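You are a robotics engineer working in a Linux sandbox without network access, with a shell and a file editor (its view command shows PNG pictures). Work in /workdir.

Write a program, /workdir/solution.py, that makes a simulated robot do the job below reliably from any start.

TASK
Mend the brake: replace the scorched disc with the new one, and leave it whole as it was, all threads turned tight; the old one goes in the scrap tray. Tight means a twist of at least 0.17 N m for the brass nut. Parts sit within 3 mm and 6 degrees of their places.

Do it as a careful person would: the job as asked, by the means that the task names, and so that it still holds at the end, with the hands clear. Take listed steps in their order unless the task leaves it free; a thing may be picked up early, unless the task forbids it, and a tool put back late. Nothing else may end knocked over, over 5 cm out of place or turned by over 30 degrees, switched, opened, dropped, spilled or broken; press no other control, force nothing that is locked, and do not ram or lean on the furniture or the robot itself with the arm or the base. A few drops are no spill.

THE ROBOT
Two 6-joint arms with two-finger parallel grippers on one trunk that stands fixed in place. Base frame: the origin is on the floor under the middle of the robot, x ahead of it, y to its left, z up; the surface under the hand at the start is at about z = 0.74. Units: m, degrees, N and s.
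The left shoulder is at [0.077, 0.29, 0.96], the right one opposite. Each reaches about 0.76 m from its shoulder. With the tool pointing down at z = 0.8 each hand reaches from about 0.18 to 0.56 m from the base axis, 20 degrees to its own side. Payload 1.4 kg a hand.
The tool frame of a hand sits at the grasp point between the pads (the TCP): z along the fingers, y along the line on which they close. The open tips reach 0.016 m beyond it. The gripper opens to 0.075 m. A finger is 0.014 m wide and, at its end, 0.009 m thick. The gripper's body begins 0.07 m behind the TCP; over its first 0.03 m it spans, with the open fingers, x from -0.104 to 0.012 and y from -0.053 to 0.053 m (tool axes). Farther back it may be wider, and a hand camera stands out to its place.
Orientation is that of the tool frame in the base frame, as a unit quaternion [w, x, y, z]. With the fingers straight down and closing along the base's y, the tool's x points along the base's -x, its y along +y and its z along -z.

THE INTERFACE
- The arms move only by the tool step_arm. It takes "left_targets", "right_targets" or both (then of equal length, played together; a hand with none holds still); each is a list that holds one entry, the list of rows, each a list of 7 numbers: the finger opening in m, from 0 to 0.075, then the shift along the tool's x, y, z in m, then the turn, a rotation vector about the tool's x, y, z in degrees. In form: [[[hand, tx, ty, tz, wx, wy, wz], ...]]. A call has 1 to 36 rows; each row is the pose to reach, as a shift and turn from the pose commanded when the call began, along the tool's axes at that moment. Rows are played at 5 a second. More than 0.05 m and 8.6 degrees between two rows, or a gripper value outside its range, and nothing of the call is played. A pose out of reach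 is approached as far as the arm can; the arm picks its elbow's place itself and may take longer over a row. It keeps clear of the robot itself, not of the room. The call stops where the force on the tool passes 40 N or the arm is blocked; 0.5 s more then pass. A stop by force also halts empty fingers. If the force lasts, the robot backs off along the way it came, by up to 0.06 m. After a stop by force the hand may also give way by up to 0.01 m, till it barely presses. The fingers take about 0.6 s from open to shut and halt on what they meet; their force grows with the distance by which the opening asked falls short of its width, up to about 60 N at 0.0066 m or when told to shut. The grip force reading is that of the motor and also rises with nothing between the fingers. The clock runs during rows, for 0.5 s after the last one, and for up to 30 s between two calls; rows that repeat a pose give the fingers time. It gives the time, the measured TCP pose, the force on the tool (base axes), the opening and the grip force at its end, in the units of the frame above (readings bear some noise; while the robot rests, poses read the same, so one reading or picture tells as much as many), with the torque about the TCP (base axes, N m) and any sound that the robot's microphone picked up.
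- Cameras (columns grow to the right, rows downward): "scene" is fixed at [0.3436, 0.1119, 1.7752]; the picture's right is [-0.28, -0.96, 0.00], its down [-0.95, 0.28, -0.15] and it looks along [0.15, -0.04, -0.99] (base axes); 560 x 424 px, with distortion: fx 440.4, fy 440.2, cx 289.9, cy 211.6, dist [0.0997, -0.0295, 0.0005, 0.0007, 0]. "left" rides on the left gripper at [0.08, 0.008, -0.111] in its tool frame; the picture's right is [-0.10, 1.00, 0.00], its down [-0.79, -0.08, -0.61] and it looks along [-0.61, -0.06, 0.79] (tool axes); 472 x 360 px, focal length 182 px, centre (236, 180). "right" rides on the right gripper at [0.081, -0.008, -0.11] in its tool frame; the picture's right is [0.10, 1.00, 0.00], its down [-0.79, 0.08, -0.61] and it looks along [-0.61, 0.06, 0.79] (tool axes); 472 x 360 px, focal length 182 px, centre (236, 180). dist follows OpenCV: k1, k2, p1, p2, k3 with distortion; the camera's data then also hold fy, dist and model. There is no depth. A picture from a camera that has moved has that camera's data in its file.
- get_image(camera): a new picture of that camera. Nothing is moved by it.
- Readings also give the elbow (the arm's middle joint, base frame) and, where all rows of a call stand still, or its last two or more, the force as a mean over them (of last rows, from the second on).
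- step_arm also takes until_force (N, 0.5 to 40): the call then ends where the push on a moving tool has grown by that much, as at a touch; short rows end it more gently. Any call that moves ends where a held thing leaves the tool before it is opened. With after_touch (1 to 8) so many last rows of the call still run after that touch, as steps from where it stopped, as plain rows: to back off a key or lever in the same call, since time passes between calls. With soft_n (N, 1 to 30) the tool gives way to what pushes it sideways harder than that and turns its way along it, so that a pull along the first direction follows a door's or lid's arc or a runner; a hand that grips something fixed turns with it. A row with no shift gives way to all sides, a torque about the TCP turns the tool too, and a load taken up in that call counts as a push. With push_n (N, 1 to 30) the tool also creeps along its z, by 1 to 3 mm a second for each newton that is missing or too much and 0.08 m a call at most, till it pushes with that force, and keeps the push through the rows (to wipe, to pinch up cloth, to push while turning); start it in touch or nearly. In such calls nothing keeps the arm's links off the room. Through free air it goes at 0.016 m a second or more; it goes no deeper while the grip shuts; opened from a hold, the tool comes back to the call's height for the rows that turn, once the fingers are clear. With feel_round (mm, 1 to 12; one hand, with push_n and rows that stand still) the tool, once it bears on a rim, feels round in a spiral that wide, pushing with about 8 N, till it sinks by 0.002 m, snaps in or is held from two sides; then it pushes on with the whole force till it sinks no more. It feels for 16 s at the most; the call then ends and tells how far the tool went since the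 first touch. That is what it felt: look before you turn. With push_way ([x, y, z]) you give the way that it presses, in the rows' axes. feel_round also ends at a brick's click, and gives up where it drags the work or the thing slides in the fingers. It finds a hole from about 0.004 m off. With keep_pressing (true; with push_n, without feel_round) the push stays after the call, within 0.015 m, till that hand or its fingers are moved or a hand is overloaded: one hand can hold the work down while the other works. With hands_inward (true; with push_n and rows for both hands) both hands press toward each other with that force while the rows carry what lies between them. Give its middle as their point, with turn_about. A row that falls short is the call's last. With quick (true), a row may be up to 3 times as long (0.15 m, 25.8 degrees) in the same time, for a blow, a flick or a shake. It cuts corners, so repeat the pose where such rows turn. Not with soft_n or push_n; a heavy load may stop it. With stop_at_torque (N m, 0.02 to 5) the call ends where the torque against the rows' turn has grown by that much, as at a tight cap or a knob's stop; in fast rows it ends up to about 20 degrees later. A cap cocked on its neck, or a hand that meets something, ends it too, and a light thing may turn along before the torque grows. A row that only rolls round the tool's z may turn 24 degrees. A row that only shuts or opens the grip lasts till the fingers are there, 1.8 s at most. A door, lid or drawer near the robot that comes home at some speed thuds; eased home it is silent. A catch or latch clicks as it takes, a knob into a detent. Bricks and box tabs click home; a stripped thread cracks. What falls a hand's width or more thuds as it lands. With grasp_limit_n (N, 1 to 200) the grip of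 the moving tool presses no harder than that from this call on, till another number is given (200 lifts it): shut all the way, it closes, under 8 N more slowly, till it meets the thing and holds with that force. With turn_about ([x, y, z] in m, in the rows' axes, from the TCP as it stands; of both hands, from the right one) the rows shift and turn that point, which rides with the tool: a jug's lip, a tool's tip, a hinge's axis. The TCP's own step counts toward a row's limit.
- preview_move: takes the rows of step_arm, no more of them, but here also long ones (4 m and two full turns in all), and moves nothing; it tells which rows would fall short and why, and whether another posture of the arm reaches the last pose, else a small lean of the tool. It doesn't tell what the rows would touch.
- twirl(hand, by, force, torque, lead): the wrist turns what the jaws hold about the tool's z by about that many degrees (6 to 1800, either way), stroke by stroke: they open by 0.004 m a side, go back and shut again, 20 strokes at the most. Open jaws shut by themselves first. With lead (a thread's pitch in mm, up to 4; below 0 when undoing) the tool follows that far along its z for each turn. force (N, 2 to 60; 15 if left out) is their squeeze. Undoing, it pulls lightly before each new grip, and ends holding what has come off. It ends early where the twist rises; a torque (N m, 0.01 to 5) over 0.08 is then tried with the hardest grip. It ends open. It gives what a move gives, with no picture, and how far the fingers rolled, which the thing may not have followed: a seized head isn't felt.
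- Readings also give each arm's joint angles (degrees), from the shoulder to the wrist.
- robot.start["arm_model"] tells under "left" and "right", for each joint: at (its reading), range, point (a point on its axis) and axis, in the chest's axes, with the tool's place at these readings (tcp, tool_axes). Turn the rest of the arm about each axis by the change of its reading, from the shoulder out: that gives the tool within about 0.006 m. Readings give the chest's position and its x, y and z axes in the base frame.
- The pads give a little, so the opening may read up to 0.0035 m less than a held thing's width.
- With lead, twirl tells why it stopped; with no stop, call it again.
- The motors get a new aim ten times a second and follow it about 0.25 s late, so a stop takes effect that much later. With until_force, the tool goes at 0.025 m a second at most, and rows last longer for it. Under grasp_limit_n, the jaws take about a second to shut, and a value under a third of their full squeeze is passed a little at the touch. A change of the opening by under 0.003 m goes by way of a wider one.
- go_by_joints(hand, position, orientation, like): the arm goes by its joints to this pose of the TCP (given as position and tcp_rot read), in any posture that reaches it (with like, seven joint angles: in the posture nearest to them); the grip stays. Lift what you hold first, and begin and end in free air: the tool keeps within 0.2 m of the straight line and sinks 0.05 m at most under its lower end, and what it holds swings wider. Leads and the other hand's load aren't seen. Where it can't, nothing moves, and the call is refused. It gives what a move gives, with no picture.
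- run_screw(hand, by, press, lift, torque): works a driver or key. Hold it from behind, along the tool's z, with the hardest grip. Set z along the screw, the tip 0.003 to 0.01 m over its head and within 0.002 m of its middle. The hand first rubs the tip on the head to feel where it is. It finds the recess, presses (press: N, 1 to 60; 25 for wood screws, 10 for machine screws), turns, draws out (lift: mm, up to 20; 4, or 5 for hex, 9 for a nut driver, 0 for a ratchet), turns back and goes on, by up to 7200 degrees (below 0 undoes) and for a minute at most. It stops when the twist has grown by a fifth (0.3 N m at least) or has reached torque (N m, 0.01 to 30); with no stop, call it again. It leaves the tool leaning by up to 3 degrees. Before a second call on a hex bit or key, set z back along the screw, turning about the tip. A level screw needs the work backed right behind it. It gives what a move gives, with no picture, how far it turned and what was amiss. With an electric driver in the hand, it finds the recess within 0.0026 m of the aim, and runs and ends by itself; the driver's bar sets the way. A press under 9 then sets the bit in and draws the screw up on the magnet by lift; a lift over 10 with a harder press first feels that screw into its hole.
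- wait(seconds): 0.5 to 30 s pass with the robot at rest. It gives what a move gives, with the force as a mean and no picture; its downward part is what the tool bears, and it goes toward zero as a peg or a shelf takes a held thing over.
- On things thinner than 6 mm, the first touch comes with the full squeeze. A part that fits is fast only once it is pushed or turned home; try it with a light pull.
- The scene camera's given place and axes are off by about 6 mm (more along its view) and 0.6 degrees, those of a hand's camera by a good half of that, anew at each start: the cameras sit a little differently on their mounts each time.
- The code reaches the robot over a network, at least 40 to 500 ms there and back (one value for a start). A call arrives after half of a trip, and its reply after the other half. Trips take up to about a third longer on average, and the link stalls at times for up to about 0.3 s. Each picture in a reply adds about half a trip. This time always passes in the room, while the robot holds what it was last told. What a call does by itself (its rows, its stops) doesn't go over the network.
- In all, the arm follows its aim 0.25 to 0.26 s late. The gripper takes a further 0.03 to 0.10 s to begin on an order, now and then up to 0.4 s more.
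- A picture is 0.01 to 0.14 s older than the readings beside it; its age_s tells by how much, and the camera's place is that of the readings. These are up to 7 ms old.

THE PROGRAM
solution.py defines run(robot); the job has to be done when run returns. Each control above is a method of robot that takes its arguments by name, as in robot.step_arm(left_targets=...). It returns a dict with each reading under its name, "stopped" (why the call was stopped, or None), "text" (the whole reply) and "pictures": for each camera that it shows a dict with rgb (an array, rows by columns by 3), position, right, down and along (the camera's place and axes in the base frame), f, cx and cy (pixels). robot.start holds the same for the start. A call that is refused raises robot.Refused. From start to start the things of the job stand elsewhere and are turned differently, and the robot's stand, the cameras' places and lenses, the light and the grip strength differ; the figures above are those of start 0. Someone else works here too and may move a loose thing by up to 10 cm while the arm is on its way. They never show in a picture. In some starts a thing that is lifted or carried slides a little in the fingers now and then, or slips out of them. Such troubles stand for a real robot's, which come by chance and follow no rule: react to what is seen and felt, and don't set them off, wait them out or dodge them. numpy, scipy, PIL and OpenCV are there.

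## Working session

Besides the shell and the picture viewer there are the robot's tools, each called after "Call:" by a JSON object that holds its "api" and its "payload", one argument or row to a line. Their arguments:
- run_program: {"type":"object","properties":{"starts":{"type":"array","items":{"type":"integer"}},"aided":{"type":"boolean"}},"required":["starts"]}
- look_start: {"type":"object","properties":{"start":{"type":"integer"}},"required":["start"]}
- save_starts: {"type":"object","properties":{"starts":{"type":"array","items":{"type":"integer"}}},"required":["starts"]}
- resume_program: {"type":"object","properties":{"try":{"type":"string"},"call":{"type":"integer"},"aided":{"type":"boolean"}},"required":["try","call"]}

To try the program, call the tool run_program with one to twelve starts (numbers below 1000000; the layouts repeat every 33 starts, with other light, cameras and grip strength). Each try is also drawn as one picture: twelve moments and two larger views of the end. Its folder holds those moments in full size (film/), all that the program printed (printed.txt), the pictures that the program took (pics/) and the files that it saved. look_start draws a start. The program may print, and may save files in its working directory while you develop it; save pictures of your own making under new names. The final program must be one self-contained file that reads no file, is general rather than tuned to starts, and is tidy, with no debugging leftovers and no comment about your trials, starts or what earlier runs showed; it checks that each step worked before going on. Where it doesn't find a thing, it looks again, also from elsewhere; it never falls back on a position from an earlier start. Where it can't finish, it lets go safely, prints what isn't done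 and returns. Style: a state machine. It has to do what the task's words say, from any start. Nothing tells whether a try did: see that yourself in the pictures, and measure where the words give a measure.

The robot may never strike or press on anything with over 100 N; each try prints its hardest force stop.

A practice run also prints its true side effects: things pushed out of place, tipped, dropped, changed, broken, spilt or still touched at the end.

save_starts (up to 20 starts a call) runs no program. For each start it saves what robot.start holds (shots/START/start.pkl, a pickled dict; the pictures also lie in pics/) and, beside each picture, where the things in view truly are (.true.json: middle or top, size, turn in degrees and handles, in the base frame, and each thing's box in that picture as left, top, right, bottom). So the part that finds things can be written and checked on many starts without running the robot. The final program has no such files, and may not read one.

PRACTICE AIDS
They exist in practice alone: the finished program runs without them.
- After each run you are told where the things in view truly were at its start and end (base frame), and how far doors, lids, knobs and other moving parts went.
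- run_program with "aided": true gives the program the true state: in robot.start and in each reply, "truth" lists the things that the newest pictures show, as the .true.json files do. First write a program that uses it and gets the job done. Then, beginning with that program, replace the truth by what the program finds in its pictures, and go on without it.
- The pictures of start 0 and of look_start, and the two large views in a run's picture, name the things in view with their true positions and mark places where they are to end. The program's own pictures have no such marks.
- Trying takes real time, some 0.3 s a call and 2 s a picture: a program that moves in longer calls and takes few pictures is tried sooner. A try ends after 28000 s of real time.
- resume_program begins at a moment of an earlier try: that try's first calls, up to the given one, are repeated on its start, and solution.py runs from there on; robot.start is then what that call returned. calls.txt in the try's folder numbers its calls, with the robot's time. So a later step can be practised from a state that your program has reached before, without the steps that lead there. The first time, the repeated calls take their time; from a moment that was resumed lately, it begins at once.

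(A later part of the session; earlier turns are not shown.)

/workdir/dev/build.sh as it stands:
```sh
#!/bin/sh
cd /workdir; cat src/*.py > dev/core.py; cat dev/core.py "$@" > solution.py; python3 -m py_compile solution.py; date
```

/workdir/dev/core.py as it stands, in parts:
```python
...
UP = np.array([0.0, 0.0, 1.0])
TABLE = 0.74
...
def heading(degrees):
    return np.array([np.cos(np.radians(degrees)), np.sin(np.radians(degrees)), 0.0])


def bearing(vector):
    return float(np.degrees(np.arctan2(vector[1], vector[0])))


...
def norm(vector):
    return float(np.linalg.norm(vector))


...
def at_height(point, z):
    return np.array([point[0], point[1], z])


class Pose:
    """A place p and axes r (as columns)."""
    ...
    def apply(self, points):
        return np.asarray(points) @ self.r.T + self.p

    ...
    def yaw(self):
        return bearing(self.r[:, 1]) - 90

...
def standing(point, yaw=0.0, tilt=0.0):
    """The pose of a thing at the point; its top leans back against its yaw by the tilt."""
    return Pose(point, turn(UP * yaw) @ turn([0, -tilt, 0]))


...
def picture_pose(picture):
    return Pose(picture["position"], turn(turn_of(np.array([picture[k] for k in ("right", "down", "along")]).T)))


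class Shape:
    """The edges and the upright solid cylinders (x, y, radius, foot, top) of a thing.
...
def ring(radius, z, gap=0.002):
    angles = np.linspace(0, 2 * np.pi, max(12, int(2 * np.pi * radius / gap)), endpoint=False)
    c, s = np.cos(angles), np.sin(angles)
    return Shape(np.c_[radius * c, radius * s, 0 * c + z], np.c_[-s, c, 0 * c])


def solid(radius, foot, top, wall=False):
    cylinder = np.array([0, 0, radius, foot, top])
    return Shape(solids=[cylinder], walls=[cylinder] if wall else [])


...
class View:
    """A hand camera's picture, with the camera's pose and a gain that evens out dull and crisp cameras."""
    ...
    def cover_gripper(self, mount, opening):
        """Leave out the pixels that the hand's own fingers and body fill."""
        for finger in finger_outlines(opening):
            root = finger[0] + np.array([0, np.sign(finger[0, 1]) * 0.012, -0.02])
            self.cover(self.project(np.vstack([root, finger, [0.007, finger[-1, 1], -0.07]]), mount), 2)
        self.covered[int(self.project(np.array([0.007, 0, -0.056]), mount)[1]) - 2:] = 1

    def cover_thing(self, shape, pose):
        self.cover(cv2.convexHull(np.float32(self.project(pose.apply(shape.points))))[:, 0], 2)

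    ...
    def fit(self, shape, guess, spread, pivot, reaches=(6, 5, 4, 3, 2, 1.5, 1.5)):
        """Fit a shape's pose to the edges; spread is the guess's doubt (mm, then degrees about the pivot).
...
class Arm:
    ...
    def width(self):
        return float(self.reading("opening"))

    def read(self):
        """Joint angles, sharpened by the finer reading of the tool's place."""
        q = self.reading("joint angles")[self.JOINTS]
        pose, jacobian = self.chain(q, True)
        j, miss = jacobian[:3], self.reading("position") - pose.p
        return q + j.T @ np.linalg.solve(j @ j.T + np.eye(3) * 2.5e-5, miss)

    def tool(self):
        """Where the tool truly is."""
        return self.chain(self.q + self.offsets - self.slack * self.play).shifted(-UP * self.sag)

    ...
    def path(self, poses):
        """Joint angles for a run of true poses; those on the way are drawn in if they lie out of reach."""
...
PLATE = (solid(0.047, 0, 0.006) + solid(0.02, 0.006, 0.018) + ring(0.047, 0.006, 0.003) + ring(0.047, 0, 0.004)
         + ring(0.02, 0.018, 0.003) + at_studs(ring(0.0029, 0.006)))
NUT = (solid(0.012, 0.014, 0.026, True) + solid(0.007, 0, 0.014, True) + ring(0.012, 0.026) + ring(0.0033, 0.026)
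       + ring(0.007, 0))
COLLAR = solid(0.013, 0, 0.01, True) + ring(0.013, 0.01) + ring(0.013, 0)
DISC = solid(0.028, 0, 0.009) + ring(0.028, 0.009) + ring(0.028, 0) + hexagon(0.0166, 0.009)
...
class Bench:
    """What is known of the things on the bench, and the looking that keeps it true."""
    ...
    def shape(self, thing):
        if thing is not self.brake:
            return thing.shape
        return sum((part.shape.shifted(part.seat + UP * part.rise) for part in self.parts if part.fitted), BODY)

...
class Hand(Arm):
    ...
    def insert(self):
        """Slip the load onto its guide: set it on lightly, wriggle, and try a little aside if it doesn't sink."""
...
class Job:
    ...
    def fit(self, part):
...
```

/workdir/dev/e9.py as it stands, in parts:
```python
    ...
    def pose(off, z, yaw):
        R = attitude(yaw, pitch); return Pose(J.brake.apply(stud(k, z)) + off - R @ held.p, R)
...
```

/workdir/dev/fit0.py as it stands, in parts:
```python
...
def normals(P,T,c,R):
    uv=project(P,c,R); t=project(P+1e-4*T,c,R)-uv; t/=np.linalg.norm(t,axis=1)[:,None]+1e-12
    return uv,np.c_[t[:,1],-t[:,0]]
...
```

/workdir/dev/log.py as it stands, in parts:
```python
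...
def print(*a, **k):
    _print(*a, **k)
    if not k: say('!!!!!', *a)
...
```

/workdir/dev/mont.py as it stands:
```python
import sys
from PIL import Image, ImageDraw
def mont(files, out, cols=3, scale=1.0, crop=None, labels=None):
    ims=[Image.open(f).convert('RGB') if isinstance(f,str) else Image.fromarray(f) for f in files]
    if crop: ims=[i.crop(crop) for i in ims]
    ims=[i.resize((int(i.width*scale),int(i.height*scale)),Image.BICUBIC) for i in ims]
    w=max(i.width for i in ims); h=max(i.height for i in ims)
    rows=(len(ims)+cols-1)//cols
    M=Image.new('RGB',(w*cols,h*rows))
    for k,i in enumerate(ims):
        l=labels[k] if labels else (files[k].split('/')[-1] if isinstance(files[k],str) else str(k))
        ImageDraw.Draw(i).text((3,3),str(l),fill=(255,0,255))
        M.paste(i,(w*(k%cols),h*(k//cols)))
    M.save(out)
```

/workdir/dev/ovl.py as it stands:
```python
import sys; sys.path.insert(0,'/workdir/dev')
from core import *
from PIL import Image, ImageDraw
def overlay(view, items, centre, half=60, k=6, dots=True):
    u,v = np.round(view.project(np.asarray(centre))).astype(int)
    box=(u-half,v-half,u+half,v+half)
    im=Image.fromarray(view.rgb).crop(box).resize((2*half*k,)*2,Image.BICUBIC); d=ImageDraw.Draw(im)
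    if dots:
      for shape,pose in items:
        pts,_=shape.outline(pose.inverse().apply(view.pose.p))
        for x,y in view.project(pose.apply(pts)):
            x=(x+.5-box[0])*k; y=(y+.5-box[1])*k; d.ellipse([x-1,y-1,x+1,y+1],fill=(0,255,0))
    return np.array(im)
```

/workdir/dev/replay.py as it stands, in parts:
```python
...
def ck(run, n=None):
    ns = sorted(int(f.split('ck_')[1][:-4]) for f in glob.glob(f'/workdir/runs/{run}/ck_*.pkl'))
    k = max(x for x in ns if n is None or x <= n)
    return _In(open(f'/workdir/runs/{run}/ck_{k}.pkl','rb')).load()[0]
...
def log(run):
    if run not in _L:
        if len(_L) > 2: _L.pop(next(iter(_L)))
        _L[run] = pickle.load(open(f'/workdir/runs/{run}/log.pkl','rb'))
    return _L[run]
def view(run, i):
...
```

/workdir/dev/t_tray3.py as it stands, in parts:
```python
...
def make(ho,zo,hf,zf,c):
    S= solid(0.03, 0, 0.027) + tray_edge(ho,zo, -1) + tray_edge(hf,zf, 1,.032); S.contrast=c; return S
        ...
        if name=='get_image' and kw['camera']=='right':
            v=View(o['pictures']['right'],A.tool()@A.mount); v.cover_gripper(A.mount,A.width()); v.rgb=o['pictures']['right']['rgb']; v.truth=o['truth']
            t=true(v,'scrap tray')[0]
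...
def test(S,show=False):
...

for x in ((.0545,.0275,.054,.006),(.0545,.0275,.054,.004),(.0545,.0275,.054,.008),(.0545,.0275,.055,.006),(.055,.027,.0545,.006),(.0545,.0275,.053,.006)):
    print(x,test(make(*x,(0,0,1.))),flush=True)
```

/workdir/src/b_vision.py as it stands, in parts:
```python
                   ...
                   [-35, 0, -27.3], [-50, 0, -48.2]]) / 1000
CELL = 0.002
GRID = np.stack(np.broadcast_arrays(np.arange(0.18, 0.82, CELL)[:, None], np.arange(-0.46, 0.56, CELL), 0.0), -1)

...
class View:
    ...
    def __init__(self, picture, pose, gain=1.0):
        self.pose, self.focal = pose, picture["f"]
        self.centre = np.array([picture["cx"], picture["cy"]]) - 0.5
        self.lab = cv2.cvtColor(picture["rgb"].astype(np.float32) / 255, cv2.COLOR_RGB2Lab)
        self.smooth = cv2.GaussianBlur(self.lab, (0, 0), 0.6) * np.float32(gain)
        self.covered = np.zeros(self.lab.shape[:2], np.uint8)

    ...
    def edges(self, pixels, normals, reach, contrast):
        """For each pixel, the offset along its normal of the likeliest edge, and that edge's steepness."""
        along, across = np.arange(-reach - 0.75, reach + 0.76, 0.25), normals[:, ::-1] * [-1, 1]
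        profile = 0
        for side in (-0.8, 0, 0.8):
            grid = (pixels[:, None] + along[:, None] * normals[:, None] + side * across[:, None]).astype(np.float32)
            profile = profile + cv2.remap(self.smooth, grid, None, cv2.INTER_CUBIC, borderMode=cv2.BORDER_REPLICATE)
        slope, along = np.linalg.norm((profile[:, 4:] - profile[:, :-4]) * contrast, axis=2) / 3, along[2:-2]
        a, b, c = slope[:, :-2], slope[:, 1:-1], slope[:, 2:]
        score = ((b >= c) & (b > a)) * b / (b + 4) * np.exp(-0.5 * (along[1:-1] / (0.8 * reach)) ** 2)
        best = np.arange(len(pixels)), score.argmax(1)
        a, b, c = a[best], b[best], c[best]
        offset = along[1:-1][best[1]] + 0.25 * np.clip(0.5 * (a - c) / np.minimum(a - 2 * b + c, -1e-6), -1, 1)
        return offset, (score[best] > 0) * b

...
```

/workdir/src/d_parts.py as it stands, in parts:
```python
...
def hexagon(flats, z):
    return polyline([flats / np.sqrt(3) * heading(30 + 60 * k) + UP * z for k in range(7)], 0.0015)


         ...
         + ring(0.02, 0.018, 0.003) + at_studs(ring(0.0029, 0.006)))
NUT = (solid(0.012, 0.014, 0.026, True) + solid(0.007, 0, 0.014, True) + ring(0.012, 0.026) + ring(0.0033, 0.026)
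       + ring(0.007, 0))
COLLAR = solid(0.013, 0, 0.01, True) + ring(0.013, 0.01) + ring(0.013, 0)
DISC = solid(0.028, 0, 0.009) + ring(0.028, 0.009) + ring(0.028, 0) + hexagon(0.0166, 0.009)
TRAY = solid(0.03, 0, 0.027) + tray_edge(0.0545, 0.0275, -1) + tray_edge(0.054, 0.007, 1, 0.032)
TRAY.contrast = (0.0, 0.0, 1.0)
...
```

View /workdir/pics/a.png

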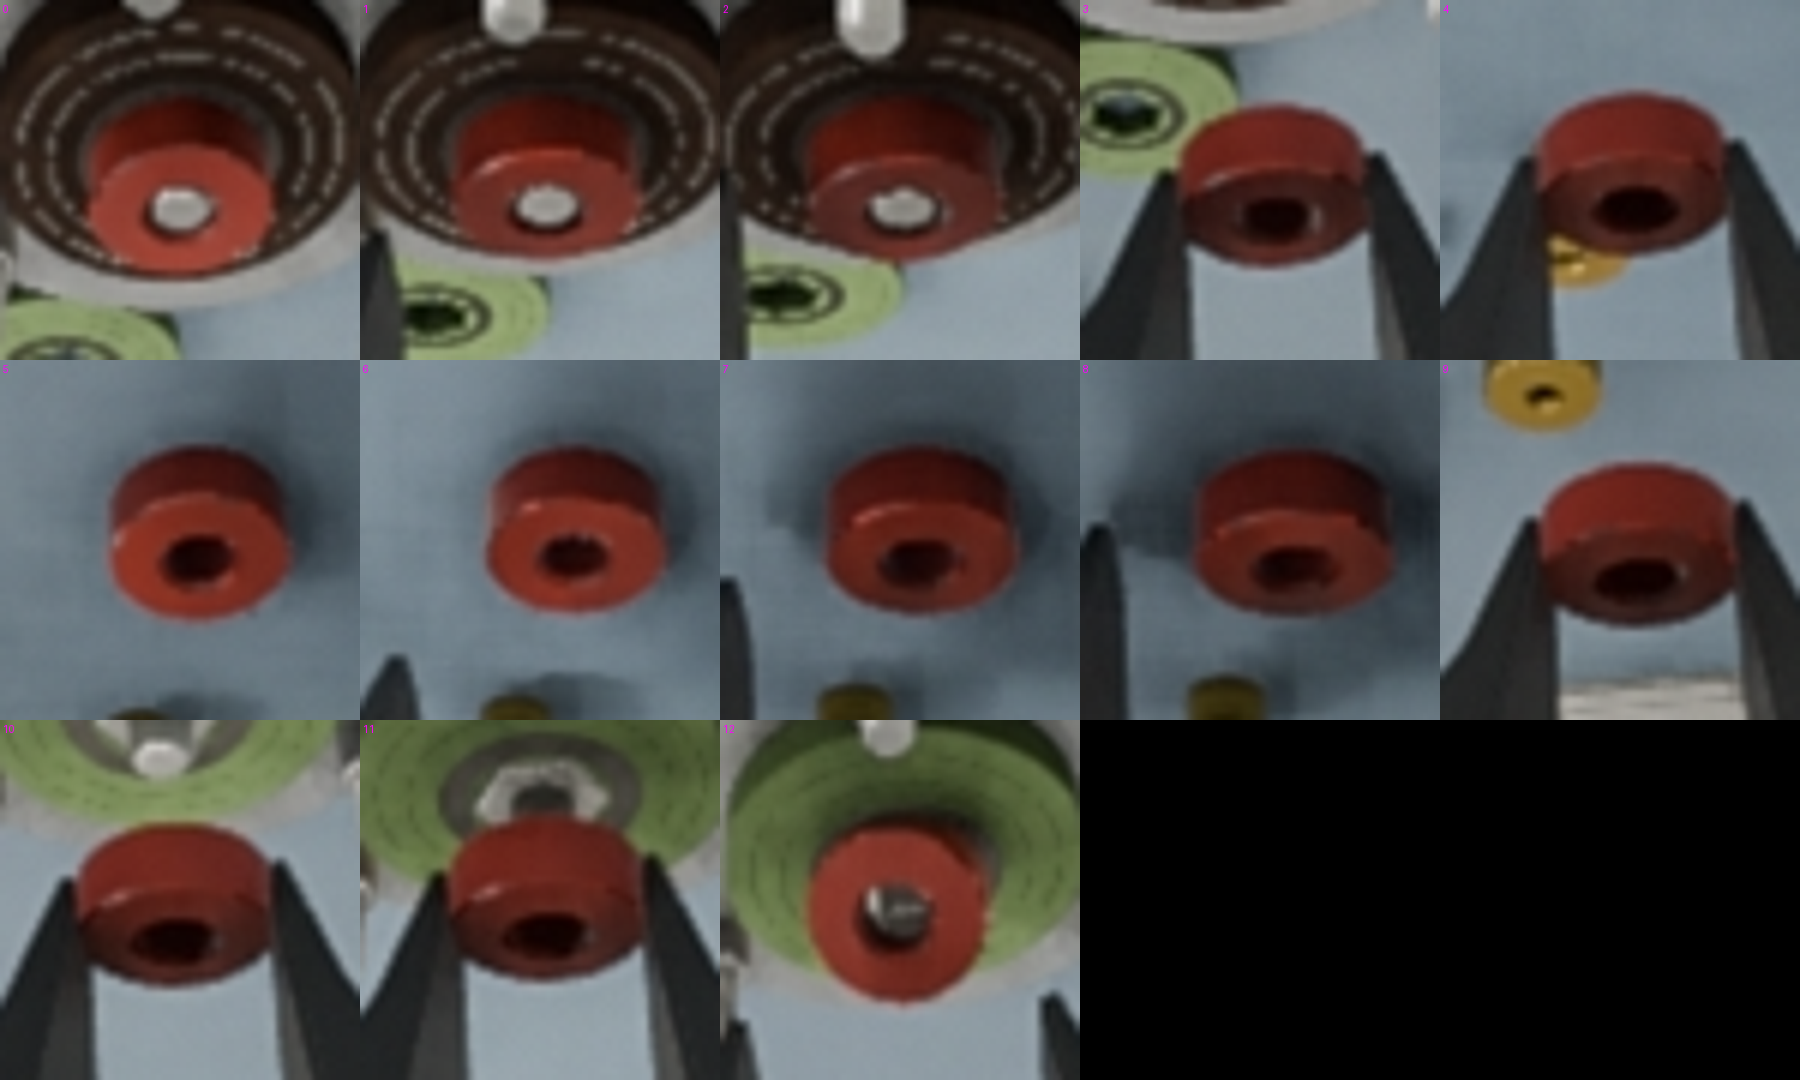

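```bash
cd /workdir/dev && export OMP_NUM_THREADS=1 && cat > t_err.py <<'EOF'
from replay import *
import re
NAMES={'nut':('brass nut',.013),'collar':('retaining collar',.005),'end plate':('end plate',.009),'new disc':('new disc',.0045),'scorched disc':('scorched disc',.0045)}
def pairs(run):
    D={}
    for l in open(f'/workdir/runs/{run}/dev.txt'):
        m=re.match(r'(\d+) +(load|see) (.*?) (?:ok )?q \[(.*?)\] (\S+) (\S+) (\S+) y(\S+) t(\S+)',l)
        if m: D.setdefault(int(m[1]),{})[m[2] if m[2]=='load' or m[3]=='brake' else 'part']=(m[3],np.array([float(m[k]) for k in (5,6,7)])/1000,float(m[8]),float(m[9]),m[4])
    return D
if __name__=='__main__':
  for run in sys.argv[1:]:
    L=log(run); E={}
    for i,d in pairs(run).items():
        if 'load' in d and 'see' in d:
            tr=L[i][2]['truth']; name,h=NAMES[d['load'][0]]
            tb=[t for t in tr if t['name']=='brake body' and 'centre' in t]
            tl=[t for t in tr if t['name']==name and 'centre' in t]
            if not tl: continue
            if not tb: tb=last
            last=tb
            t=min(tl,key=lambda t:norm(t['centre']-d['load'][1]))
            e=(d['load'][1]+UP*h-t['centre'])-(d['see'][1]-at_height(np.array(tb[0]['centre']),TABLE))
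            P=picture_pose(L[i][2]['pictures']['left']); f=heading(bearing(P.r[:,2]*[1,1,0]))
            E.setdefault(d['load'][0],[]).append([e@f*1000,e@np.cross(UP,f)*1000,e[2]*1000])
    for k,e in E.items(): print(run,k,len(e),'mean',np.round(np.mean(e,0),1),'sd',np.round(np.std(e,0),1))
EOF
python3 t_err.py 013_start14 013_start6 013_start23 013_start16 013_start7
```

```text
013_start14 nut 17 mean [ 3.1 -0.3 -3.8] sd [1.3 0.3 1. ]
013_start14 new disc 2 mean [ 1.2 -0.4 -0.6] sd [0.3 0.1 0.2]
013_start14 collar 2 mean [ 6.8 -0.2 -4.4] sd [0.3 0.1 0.1]
013_start14 end plate 2 mean [-0.2 -0.2  0. ] sd [0.4 0.1 0.2]
013_start6 nut 43 mean [ 6.4 -1.2 -6.3] sd [1.2 0.5 1. ]
013_start6 new disc 3 mean [ 2.3 -0.3 -1.6] sd [0.2 0.3 0.2]
013_start6 collar 2 mean [ 8.4  0.3 -5.1] sd [0.1 0.1 0. ]
013_start6 end plate 6 mean [-0.1  0.1  0.2] sd [0.8 0.2 0.6]
013_start23 nut 11 mean [ 2.9 -0.5 -1.8] sd [1.4 0.8 0.5]
013_start23 new disc 2 mean [ 0.4 -0.1 -0.6] sd [0.6 0.1 0.5]
013_start23 collar 2 mean [ 4.5  0.4 -2.7] sd [0.1 0.3 0. ]
013_start23 end plate 2 mean [-0.   0.2 -0.1] sd [0.2 0.1 0. ]
013_start16 nut 20 mean [ 7.1 -1.8 -4.9] sd [1.8 0.7 1.3]
013_start16 new disc 2 mean [ 3.5 -0.2 -1.7] sd [0.  0.2 0.1]
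013_start16 collar 2 mean [ 9.6  0.2 -5.1] sd [0.3 0.1 0.2]
013_start16 end plate 2 mean [ 0.7  0.4 -0.1] sd [0.2 0.2 0.1]
013_start7 nut 3 mean [ 1.5 -0.1 -1.1] sd [2.1 0.3 1.6]
```

```bash
cd /workdir/dev && export OMP_NUM_THREADS=1 && cat > mkset.py <<'EOF'
"""Dataset: views with a load near the brake, and the load's true pose in the view's frame."""
from t_err import *
out=[]
for run in sys.argv[1:]:
    L=log(run); J=ck(run); count={}
    for i,d in pairs(run).items():
        if 'load' in d and 'see' in d:
            tr=L[i][2]['truth']; name,h=NAMES[d['load'][0]]
            tb=[t for t in tr if t['name']=='brake body' and 'centre' in t]
            tl=[t for t in tr if t['name']==name and 'centre' in t]
            if not tl: continue
            if not tb: tb=last
            last=tb; count[name]=count.get(name,0)+1
            if count[name]>14: continue
            t=min(tl,key=lambda t:norm(t['centre']-d['load'][1]))
            v=view(run,i)
            p=t['centre']+(d['see'][1]-at_height(np.array(tb[0]['centre']),TABLE))-UP*h
            out.append(dict(run=run,i=i,name=name,rgb=v.rgb,pic=L[i][2]['pictures']['left'],pose=(v.pose.p,v.pose.r),tool=(v.tool.p,v.tool.r),gain=v.arm.gain,mount=(v.arm.mount.p,v.arm.mount.r),width=v.arm.width(),p=p,tilt=t['tilt'],yaw=d['load'][2]))
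pickle.dump(out,open('/tmp/loadset.pkl','wb')); print(len(out))
EOF
python3 mkset.py 013_start14 013_start6 013_start23 013_start16 013_start7
cat > t_set.py <<'EOF'
from replay import *
S=pickle.load(open('/tmp/loadset.pkl','rb'))
SH={'brass nut':NUT,'retaining collar':COLLAR,'end plate':PLATE,'new disc':DISC,'scorched disc':DISC}
def mk(e):
    v=View(e['pic'],Pose(*e['pose']),e['gain']); v.cover_gripper(Pose(*e['mount']),e['width']); v.rgb=e['rgb']; return v
if __name__=='__main__':
    ims=[]
    for run in ('013_start16','013_start23'):
        for name,k in (('brass nut',4),('retaining collar',0)):
            e=[e for e in S if e['run']==run and e['name']==name][k]; v=mk(e); print(e['i'],e['tilt'])
            for dots in (0,1): ims.append(overlay(v,[(SH[name],standing(e['p']))],e['p']+UP*(.013 if k else .005),half=28,k=8,dots=dots))
    mont(ims,'/workdir/pics/a.png',cols=4)
EOF
python3 t_set.py
```

```text
85
486 1
425 1
464 1
404 1
```

View /workdir/pics/a.png

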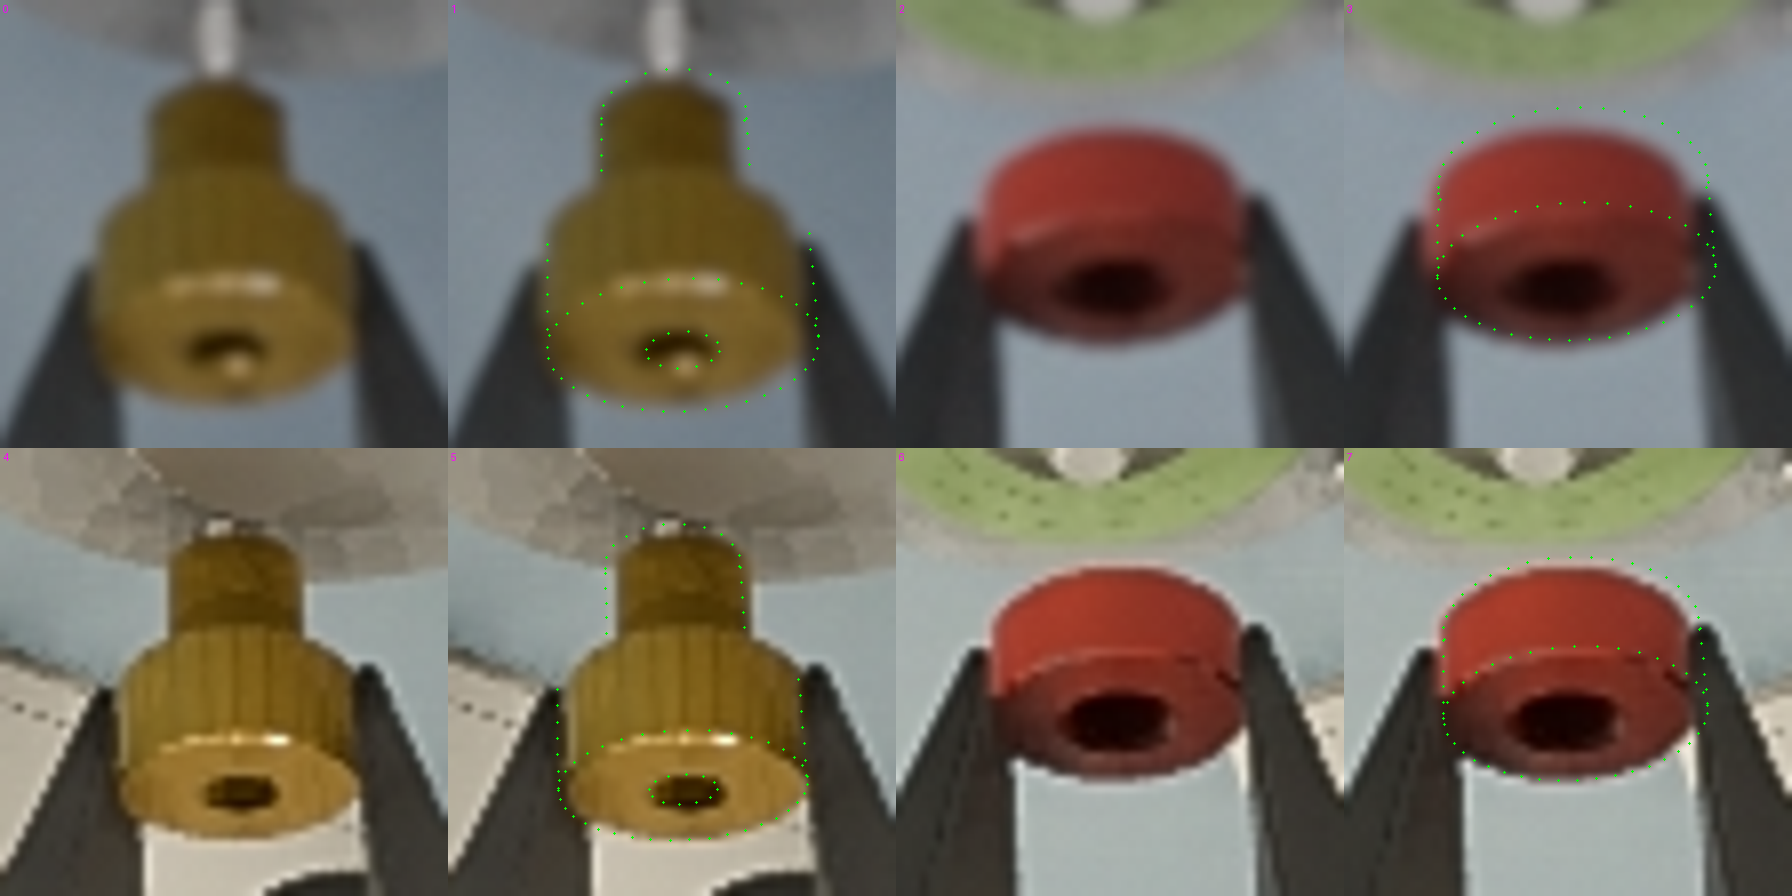

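```bash
cd /workdir/dev && export OMP_NUM_THREADS=1 && python3 - <<'EOF'
s=open('mkset.py').read()
s=s.replace("yaw=d['load'][2]))","yaw=d['load'][2],brake=(d['see'][1],d['see'][2]),rel=t['centre']-UP*h-at_height(np.array(tb[0]['centre']),TABLE),fitted=[(p.fitted and p.name!=d['load'][0] or p.fitted and p.name=='nut',p.rise) for p in ck(run,i).bench.parts]))")
open('mkset.py','w').write(s)
EOF
python3 mkset.py 013_start14 013_start6 013_start23 013_start16
cat > t_gam.py <<'EOF'
from t_set import *
import core
MODE={'g':None}
_init=View.__init__
def init(self,picture,pose,gain=1.0):
    _init(self,picture,pose,gain); self.gain=gain
    if MODE['g']: self.smooth=cv2.GaussianBlur((picture['rgb'].astype(np.float32)/255)**np.float32(MODE['g']),(0,0),0.6)
View.__init__=init
_edges=View.edges
M=np.array([[.3,.6,.1],[.9,-1.2,.3],[.35,.75,-1.1]]).T*100
def edges(self,pixels,normals,reach,contrast):
    g=MODE['g']
    if not g: return _edges(self,pixels,normals,reach,contrast)
    along, across = np.arange(-reach - 0.75, reach + 0.76, 0.25), normals[:, ::-1] * [-1, 1]
    profile = 0
    for side in (-0.8, 0, 0.8):
        grid = (pixels[:, None] + along[:, None] * normals[:, None] + side * across[:, None]).astype(np.float32)
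        profile = profile + cv2.remap(self.smooth, grid, None, cv2.INTER_CUBIC, borderMode=cv2.BORDER_REPLICATE)/3
    slope = np.linalg.norm(((profile[:, 4:] - profile[:, :-4])@M) * contrast, axis=2); along=along[2:-2]
    level=np.maximum(profile[:,3:-3].mean(2),.005)**(1/g-1)/g*self.gain
    a, b, c = slope[:, :-2], slope[:, 1:-1], slope[:, 2:]; s=b*level
    score = ((b >= c) & (b > a)) * s / (s + 4) * np.exp(-0.5 * (along[1:-1] / (0.8 * reach)) ** 2)
    best = np.arange(len(pixels)), score.argmax(1)
    a, b, c = a[best], b[best], c[best]
    offset = along[1:-1][best[1]] + 0.25 * np.clip(0.5 * (a - c) / np.minimum(a - 2 * b + c, -1e-12), -1, 1)
    return offset, (score[best] > 0) * s[best]
View.edges=edges
def errors(SH,names=None,verbose=True):
    E={}
    for e in S:
        if names and e['name'] not in names: continue
        v=mk(e); sh=SH[e['name']]; key=(MODE['g'],e['i'],e['run'])
        g=standing(e['p'],e['yaw']); sp=[4,4,4,1,1,1 if 'disc' in e['name'] or 'plate' in e['name'] else .01]
        q,p=v.fit(sh,g,sp,g.p+UP*.01); q,p=v.fit(sh,standing(p.p,p.yaw()),sp,p.p+UP*.01)
        if key not in BR:
            v.cover_thing(sh,p); b=Bench()
            for part,(f,r) in zip(b.parts,e['fitted']): part.fitted,part.rise=f,r
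            g=standing(*e['brake']); BR[key]=v.fit(b.shape(b.brake),g,[4,4,3,.5,.5,3],g.p+UP*.04)
        qb,B=BR[key]; d=(p.p-B.p-e['rel'])*1000; f=heading(bearing(v.pose.r[:,2]*[1,1,0]))
        E.setdefault(e['name'],{}).setdefault(e['run'][9:],[]).append([d@f,d@np.cross(UP,f),d[2],q,qb])
    if verbose:
        for k,R in E.items(): print(MODE['g'],'%-16s'%k,' | '.join('%s: f%.1f(%.1f) l%.1f z%.1f q%.2f b%.2f'%(r,np.mean(e,0)[0],np.std(e,0)[0],*np.mean(e,0)[1:]) for r,e in R.items()),flush=True)
    return E
BR={}
if __name__=='__main__':
    for g in (None,1,1.6,2.2):
        MODE['g']=g; errors(SH)
EOF
python3 t_gam.py
```

```text
82
None brass nut        14: f3.4(0.9) l-0.3 z-4.0 q0.78 b0.51 | 6: f4.9(1.5) l-0.9 z-5.1 q0.69 b0.46 | 23: f3.1(1.1) l-0.6 z-2.1 q0.81 b0.51 | 16: f6.8(1.8) l-1.7 z-4.8 q0.70 b0.44
None new disc         14: f1.2(0.4) l-0.4 z-0.7 q0.72 b0.50 | 6: f2.3(0.4) l-0.4 z-1.6 q0.70 b0.51 | 23: f0.2(0.6) l-0.1 z-0.4 q0.72 b0.53 | 16: f3.1(0.0) l-0.2 z-1.6 q0.67 b0.51
None retaining collar 14: f6.9(0.7) l-0.2 z-4.4 q0.73 b0.59 | 6: f7.3(0.8) l0.1 z-4.5 q0.78 b0.56 | 23: f4.9(0.4) l0.3 z-3.0 q0.81 b0.62 | 16: f8.5(1.0) l0.1 z-4.5 q0.79 b0.53
None end plate        14: f0.0(0.5) l-0.1 z-0.3 q0.60 b0.48 | 6: f0.0(1.1) l0.0 z-0.1 q0.64 b0.46 | 23: f-0.2(0.3) l0.2 z0.0 q0.60 b0.53 | 16: f0.4(0.5) l0.5 z0.2 q0.60 b0.45
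1 brass nut        14: f3.1(0.8) l-0.3 z-3.7 q0.77 b0.51 | 6: f3.9(2.0) l-0.8 z-4.1 q0.69 b0.46 | 23: f3.0(1.1) l-0.6 z-2.0 q0.80 b0.51 | 16: f5.7(1.8) l-1.6 z-4.1 q0.72 b0.44
1 new disc         14: f1.0(0.3) l-0.3 z-0.5 q0.68 b0.49 | 6: f2.0(0.3) l-0.4 z-1.4 q0.69 b0.50 | 23: f0.2(0.6) l-0.1 z-0.4 q0.70 b0.53 | 16: f2.7(0.1) l-0.2 z-1.5 q0.66 b0.51
1 retaining collar 14: f6.3(0.6) l-0.2 z-4.0 q0.73 b0.58 | 6: f6.2(0.5) l0.1 z-3.8 q0.83 b0.57 | 23: f4.6(0.3) l0.3 z-2.8 q0.81 b0.61 | 16: f7.3(0.6) l0.1 z-3.8 q0.76 b0.54
1 end plate        14: f0.0(0.4) l-0.1 z-0.3 q0.58 b0.47 | 6: f-0.2(1.3) l-0.1 z0.3 q0.64 b0.44 | 23: f-0.2(0.3) l0.2 z0.0 q0.60 b0.51 | 16: f0.4(0.5) l0.6 z0.3 q0.60 b0.44
1.6 brass nut        14: f1.3(0.7) l-0.4 z-1.9 q0.77 b0.54 | 6: f1.3(1.7) l-0.9 z-2.0 q0.73 b0.47 | 23: f2.0(1.2) l-0.6 z-1.3 q0.78 b0.52 | 16: f3.1(1.3) l-1.6 z-2.4 q0.74 b0.45
1.6 new disc         14: f0.5(0.1) l-0.3 z-0.2 q0.69 b0.49 | 6: f1.3(0.2) l-0.5 z-0.9 q0.70 b0.51 | 23: f0.1(0.5) l-0.1 z-0.4 q0.71 b0.54 | 16: f1.9(0.1) l-0.2 z-0.8 q0.66 b0.52
1.6 retaining collar 14: f4.9(0.5) l-0.2 z-3.1 q0.76 b0.59 | 6: f3.9(0.3) l0.0 z-2.4 q0.87 b0.60 | 23: f3.5(0.3) l0.3 z-2.2 q0.82 b0.61 | 16: f4.9(0.3) l0.2 z-2.3 q0.81 b0.58
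1.6 end plate        14: f-0.0(0.5) l-0.1 z-0.2 q0.59 b0.48 | 6: f0.0(1.0) l0.0 z0.1 q0.65 b0.46 | 23: f-0.2(0.4) l0.2 z0.1 q0.59 b0.52 | 16: f0.3(0.5) l0.6 z0.5 q0.61 b0.46
2.2 brass nut        14: f0.2(0.7) l-0.4 z-0.9 q0.74 b0.55 | 6: f-0.6(1.8) l-0.9 z-0.2 q0.71 b0.47 | 23: f1.5(1.3) l-0.6 z-1.0 q0.75 b0.52 | 16: f1.4(1.1) l-1.6 z-1.3 q0.73 b0.45
2.2 new disc         14: f0.1(0.1) l-0.4 z0.2 q0.68 b0.49 | 6: f0.7(0.1) l-0.5 z-0.4 q0.70 b0.52 | 23: f0.2(0.4) l-0.1 z-0.4 q0.71 b0.54 | 16: f1.3(0.2) l-0.2 z-0.3 q0.64 b0.53
2.2 retaining collar 14: f3.8(0.5) l-0.2 z-2.4 q0.77 b0.59 | 6: f2.1(0.0) l0.0 z-1.4 q0.87 b0.60 | 23: f2.9(0.3) l0.3 z-1.8 q0.83 b0.61 | 16: f3.2(0.1) l0.1 z-1.2 q0.82 b0.58
2.2 end plate        14: f-0.1(0.5) l-0.2 z-0.2 q0.59 b0.47 | 6: f-0.1(0.9) l0.1 z0.2 q0.65 b0.46 | 23: f-0.3(0.4) l0.2 z0.2 q0.59 b0.51 | 16: f0.1(0.3) l0.6 z0.6 q0.60 b0.45
```

```bash
cd /workdir/dev && export OMP_NUM_THREADS=1 && python3 - <<'EOF'
s=open('t_gam.py').read()
s=s.replace("d=(p.p-B.p-e['rel'])*1000","d=(p.p-B.apply(UP*.05)-e['rel']+UP*.05)*1000")
open('t_gam.py','w').write(s)
EOF
cat > t_mod.py <<'EOF'
from t_gam import *
MODE['g']=2.2
def side(sh,k): return Shape(sh.points,sh.tangents,k*np.cross(sh.tangents,UP))
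def collar(c,near,hole):
    s=solid(.013,c,.01-c,True)+side(ring(.013-c,.01-c,.0015),0 if near else -1)+side(ring(.013-c,c,.0015),1)
    return s+ring(hole,.01,.0015) if hole else s
def nut(c,near,hole,under,neck=.007):
    s=solid(.012,.014+c,.026-c,True)+solid(neck,c,.014,True)+side(ring(.012-c,.026-c,.0015),0 if near else -1)+side(ring(neck-c,c,.0015),1)
    if under: s+=side(ring(.012-c,.014+c,.0015),1)
    return s+ring(hole,.026,.0015) if hole else s
if __name__=='__main__':
  if sys.argv[1]=='c':
    for a in ((0,1,0),(.0003,1,0),(.0003,0,0),(.0003,0,.0047),(.0003,1,.0047),(.0005,0,0),(.0003,1,.005)):
        print(a,end=' '); errors({'retaining collar':collar(*a)},['retaining collar'])
  else:
    for a in ((0,1,.0033,0),(0,1,0,0),(0,0,0,0),(0,0,0,1),(0,1,0,1),(.0002,0,0,1),(.0002,0,.0033,1),(.0002,1,.0033,1)):
        print(a,end=' '); errors({'brass nut':nut(*a)},['brass nut'])
EOF
(python3 t_mod.py c > /tmp/a.txt & python3 t_mod.py n > /tmp/b.txt; wait; cat /tmp/a.txt /tmp/b.txt | sed 's/2.2 retaining collar//; s/2.2 brass nut *//; s/ b0.[0-9]*//g')
```

```text
(0, 1, 0)  14: f3.7(0.5) l-0.3 z-2.3 q0.78 | 6: f2.5(0.1) l-0.0 z-1.6 q0.87 | 23: f2.7(0.3) l0.2 z-1.7 q0.84 | 16: f3.0(0.0) l0.0 z-1.2 q0.81
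(0.0003, 1, 0)  14: f-0.1(0.5) l-0.4 z0.2 q0.73 | 6: f-1.9(0.1) l-0.1 z1.0 q0.83 | 23: f-1.5(0.3) l0.4 z0.9 q0.80 | 16: f-1.2(0.0) l-0.0 z1.3 q0.78
(0.0003, 0, 0)  14: f0.2(0.5) l-0.4 z-0.0 q0.92 | 6: f-1.7(0.1) l-0.1 z0.9 q0.90 | 23: f-0.9(0.3) l0.4 z0.5 q0.91 | 16: f-0.9(0.1) l-0.0 z1.1 q0.94
(0.0003, 0, 0.0047)  14: f0.1(0.5) l-0.4 z0.0 q0.69 | 6: f-2.1(0.1) l-0.1 z1.2 q0.71 | 23: f-1.0(0.1) l0.3 z0.6 q0.71 | 16: f-1.0(0.1) l-0.0 z1.2 q0.73
(0.0003, 1, 0.0047)  14: f-0.2(0.4) l-0.4 z0.3 q0.60 | 6: f-2.4(0.0) l-0.1 z1.4 q0.70 | 23: f-1.6(0.1) l0.3 z1.0 q0.67 | 16: f-1.5(0.1) l0.1 z1.5 q0.66
(0.0005, 0, 0)  14: f-2.4(0.5) l-0.3 z1.7 q0.92 | 6: f-5.3(0.1) l-0.1 z3.0 q0.90 | 23: f-3.8(0.4) l0.4 z2.3 q0.90 | 16: f-3.9(0.1) l-0.1 z2.9 q0.93
(0.0003, 1, 0.005)  14: f-0.3(0.4) l-0.5 z0.3 q0.63 | 6: f-2.5(0.0) l-0.2 z1.4 q0.75 | 23: f-1.6(0.1) l0.2 z1.0 q0.69 | 16: f-1.5(0.0) l0.1 z1.5 q0.70
(0, 1, 0.0033, 0) 14: f0.4(0.6) l-0.4 z-0.9 q0.76 | 6: f-0.0(1.7) l-0.9 z-0.8 q0.73 | 23: f1.8(1.3) l-0.4 z-1.0 q0.75 | 16: f2.0(1.0) l-1.4 z-1.6 q0.75
(0, 1, 0, 0) 14: f0.4(0.6) l-0.4 z-0.9 q0.81 | 6: f0.6(1.0) l-0.9 z-1.4 q0.79 | 23: f1.9(1.3) l-0.4 z-1.1 q0.79 | 16: f2.0(1.0) l-1.4 z-1.6 q0.80
(0, 0, 0, 0) 14: f0.5(0.5) l-0.4 z-1.0 q0.80 | 6: f0.6(1.0) l-0.9 z-1.4 q0.87 | 23: f1.9(1.3) l-0.4 z-1.1 q0.81 | 16: f2.1(1.1) l-1.4 z-1.6 q0.85
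(0, 0, 0, 1) 14: f1.5(0.4) l-0.5 z-1.9 q0.74 | 6: f1.3(1.2) l-0.9 z-1.9 q0.74 | 23: f2.5(1.2) l-0.4 z-1.5 q0.75 | 16: f2.5(1.4) l-1.4 z-1.8 q0.77
(0, 1, 0, 1) 14: f1.2(0.5) l-0.4 z-1.6 q0.72 | 6: f1.3(1.9) l-0.8 z-1.3 q0.69 | 23: f2.5(1.3) l-0.4 z-1.5 q0.72 | 16: f2.4(1.6) l-1.4 z-1.6 q0.70
(0.0002, 0, 0, 1) 14: f-0.5(0.4) l-0.5 z0.2 q0.75 | 6: f-0.5(1.1) l-0.9 z-0.4 q0.77 | 23: f0.3(1.2) l-0.4 z0.2 q0.77 | 16: f0.3(1.2) l-1.4 z-0.3 q0.80
(0.0002, 0, 0.0033, 1) 14: f-0.5(0.4) l-0.5 z0.1 q0.69 | 6: f0.2(1.5) l-0.8 z-0.6 q0.72 | 23: f0.3(1.3) l-0.4 z0.1 q0.74 | 16: f0.8(1.8) l-1.4 z-0.6 q0.75
(0.0002, 1, 0.0033, 1) 14: f-0.7(0.5) l-0.4 z0.3 q0.70 | 6: f0.0(1.0) l-0.9 z-0.4 q0.69 | 23: f0.4(1.3) l-0.3 z0.1 q0.74 | 16: f1.0(1.8) l-1.4 z-0.7 q0.73
```

```bash
cd /workdir && export OMP_NUM_THREADS=1 && python3 - <<'EOF'
import sys; sys.path.insert(0,'/workdir/dev'); from sub import sub
sub('b_vision.py',
('''CELL = 0.002
''','''OPPONENTS = np.float32([[30, 60, 10], [90, -120, 30], [35, 75, -110]])
CELL = 0.002
'''),
('''        self.lab = cv2.cvtColor(picture["rgb"].astype(np.float32) / 255, cv2.COLOR_RGB2Lab)
        self.smooth = cv2.GaussianBlur(self.lab, (0, 0), 0.6) * np.float32(gain)
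''','''        rgb = picture["rgb"].astype(np.float32) / 255
        self.lab = cv2.cvtColor(rgb, cv2.COLOR_RGB2Lab)
        self.light = cv2.GaussianBlur(rgb ** 2.2 @ OPPONENTS.T, (0, 0), 0.6)
'''),
('self.pose, self.focal = pose, picture["f"]','self.pose, self.focal, self.gain = pose, picture["f"], gain'),
('''        """For each pixel, the offset along its normal of the likeliest edge, and that edge's steepness."""
''','''        """For each pixel, the offset along its normal of the likeliest edge, and that edge's steepness.

        Edges are found in linear light, where the lens's blur doesn't shift them toward their dark side.
        """
'''),
("cv2.remap(self.smooth, grid","cv2.remap(self.light, grid"),
('''        score = ((b >= c) & (b > a)) * b / (b + 4) * np.exp(''','''        steep = b * self.gain / 2.2 * np.maximum(profile[:, 3:-3, 0] / 300, 0.01) ** (1 / 2.2 - 1)
        score = ((b >= c) & (b > a)) * steep / (steep + 4) * np.exp('''),
("return offset, (score[best] > 0) * b","return offset, (score[best] > 0) * steep[best]"))
sub('d_parts.py',
('''NUT = (solid(0.012, 0.014, 0.026, True) + solid(0.007, 0, 0.014, True) + ring(0.012, 0.026) + ring(0.0033, 0.026)
       + ring(0.007, 0))
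COLLAR = solid(0.013, 0, 0.01, True) + ring(0.013, 0.01) + ring(0.013, 0)
DISC = solid(0.028, 0, 0.009) + ring(0.028, 0.009) + ring(0.028, 0) + hexagon(0.0166, 0.009)
''','''NUT = (solid(0.012, 0.014, 0.0258, True) + solid(0.007, 0, 0.014, True) + ring(0.01188, 0.02588, 0.0015)
       + ring(0.0033, 0.026) + ring(0.00688, 0.00012, 0.0015))
COLLAR = solid(0.013, 0.0002, 0.0098, True) + ring(0.01278, 0.00978, 0.0015) + ring(0.01278, 0.00022, 0.0015)
DISC = solid(0.028, 0, 0.009) + ring(0.0279, 0.0089) + ring(0.0279, 0.0001) + hexagon(0.0166, 0.009)
'''))
EOF
dev/build.sh; cd dev; python3 - <<'EOF'
s=open('t_gam.py').read()
a=s.index("_init=View"); b=s.index("def errors")
s=s[:a]+s[b:]; s=s[:s.index("if __name__")]+"if __name__=='__main__': errors(SH)\n"
open('t_gam2.py','w').write(s)
s=open('t_tray3.py').read()
s=s[:s.index('for x in ((.0')].replace("A.tool()@A.mount)","A.tool()@A.mount,A.gain)")
s+='''
print([(A.gain, A.mount.p) for A,V in D.values()])
for x in ((.0545,.0275,.054,.007),(.0545,.0275,.054,.005),(.055,.027,.0545,.006),(.0547,.0275,.054,.006),(.0543,.0275,.054,.006)):
    print(x,test(make(*x,(0,0,1.))),flush=True)
'''
open('t_tray3.py','w').write(s)
EOF
(python3 t_gam2.py > /tmp/a.txt & (cd ..; python3 dev/t_tray3.py > /tmp/b.txt); wait; cat /tmp/a.txt /tmp/b.txt)
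```

```text
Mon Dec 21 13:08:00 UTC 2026
None brass nut        14: f-0.7(0.5) l-0.4 z0.2 q0.75 b0.55 | 6: f-0.8(0.9) l-1.0 z-0.2 q0.75 b0.47 | 23: f0.7(1.4) l-0.4 z-0.3 q0.76 b0.52 | 16: f0.8(0.9) l-1.4 z-0.7 q0.77 b0.46
None new disc         14: f-0.5(0.1) l-0.3 z0.5 q0.66 b0.49 | 6: f0.2(0.1) l-0.5 z-0.0 q0.69 b0.52 | 23: f-0.3(0.4) l-0.0 z-0.0 q0.70 b0.54 | 16: f0.7(0.4) l-0.1 z0.0 q0.62 b0.53
None retaining collar 14: f1.0(0.5) l-0.3 z-0.6 q0.74 b0.58 | 6: f-0.5(0.1) l-0.1 z0.2 q0.84 b0.60 | 23: f-0.3(0.3) l0.3 z0.1 q0.80 b0.61 | 16: f-0.0(0.0) l0.0 z0.5 q0.80 b0.58
None end plate        14: f-0.1(0.6) l-0.2 z-0.0 q0.59 b0.47 | 6: f-0.1(0.8) l0.1 z0.4 q0.65 b0.46 | 23: f-0.2(0.4) l0.2 z0.3 q0.59 b0.50 | 16: f0.3(0.4) l0.5 z0.6 q0.61 b0.46
[(np.float64(1.1460548056190136), array([ 0.07999971, -0.00417169, -0.11456242])), (np.float64(1.0915408783646463), array([ 0.07874922, -0.00790667, -0.10881592])), (np.float64(1.253798304199526), array([ 0.07924768, -0.00652855, -0.11208499])), (np.float64(1.4001052808579053), array([ 0.08000907, -0.00988648, -0.11062672]))]
(0.0545, 0.0275, 0.054, 0.007) q0.87/0.86 miss 1.22 sag 2 | q0.85/0.82 miss 1.13 sag -1 | q0.87/0.82 miss 1.13 sag 1 | q0.89/0.86 miss 1.25 sag 0
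(0.0545, 0.0275, 0.054, 0.005) q0.87/0.85 miss 0.84 sag 3 | q0.86/0.82 miss 0.95 sag 1 | q0.87/0.82 miss 0.91 sag 3 | q0.90/0.86 miss 1.08 sag -1
(0.055, 0.027, 0.0545, 0.006) q0.87/0.85 miss 1.11 sag 2 | q0.85/0.81 miss 1.13 sag -1 | q0.87/0.82 miss 1.12 sag 1 | q0.89/0.85 miss 1.13 sag -0
(0.0547, 0.0275, 0.054, 0.006) q0.87/0.85 miss 1.11 sag 1 | q0.85/0.82 miss 1.15 sag -1 | q0.86/0.81 miss 1.09 sag 0 | q0.89/0.85 miss 1.22 sag -1
(0.0543, 0.0275, 0.054, 0.006) q0.88/0.85 miss 0.88 sag 4 | q0.86/0.82 miss 0.98 sag 1 | q0.88/0.83 miss 0.93 sag 3 | q0.90/0.85 miss 1.10 sag -0
```

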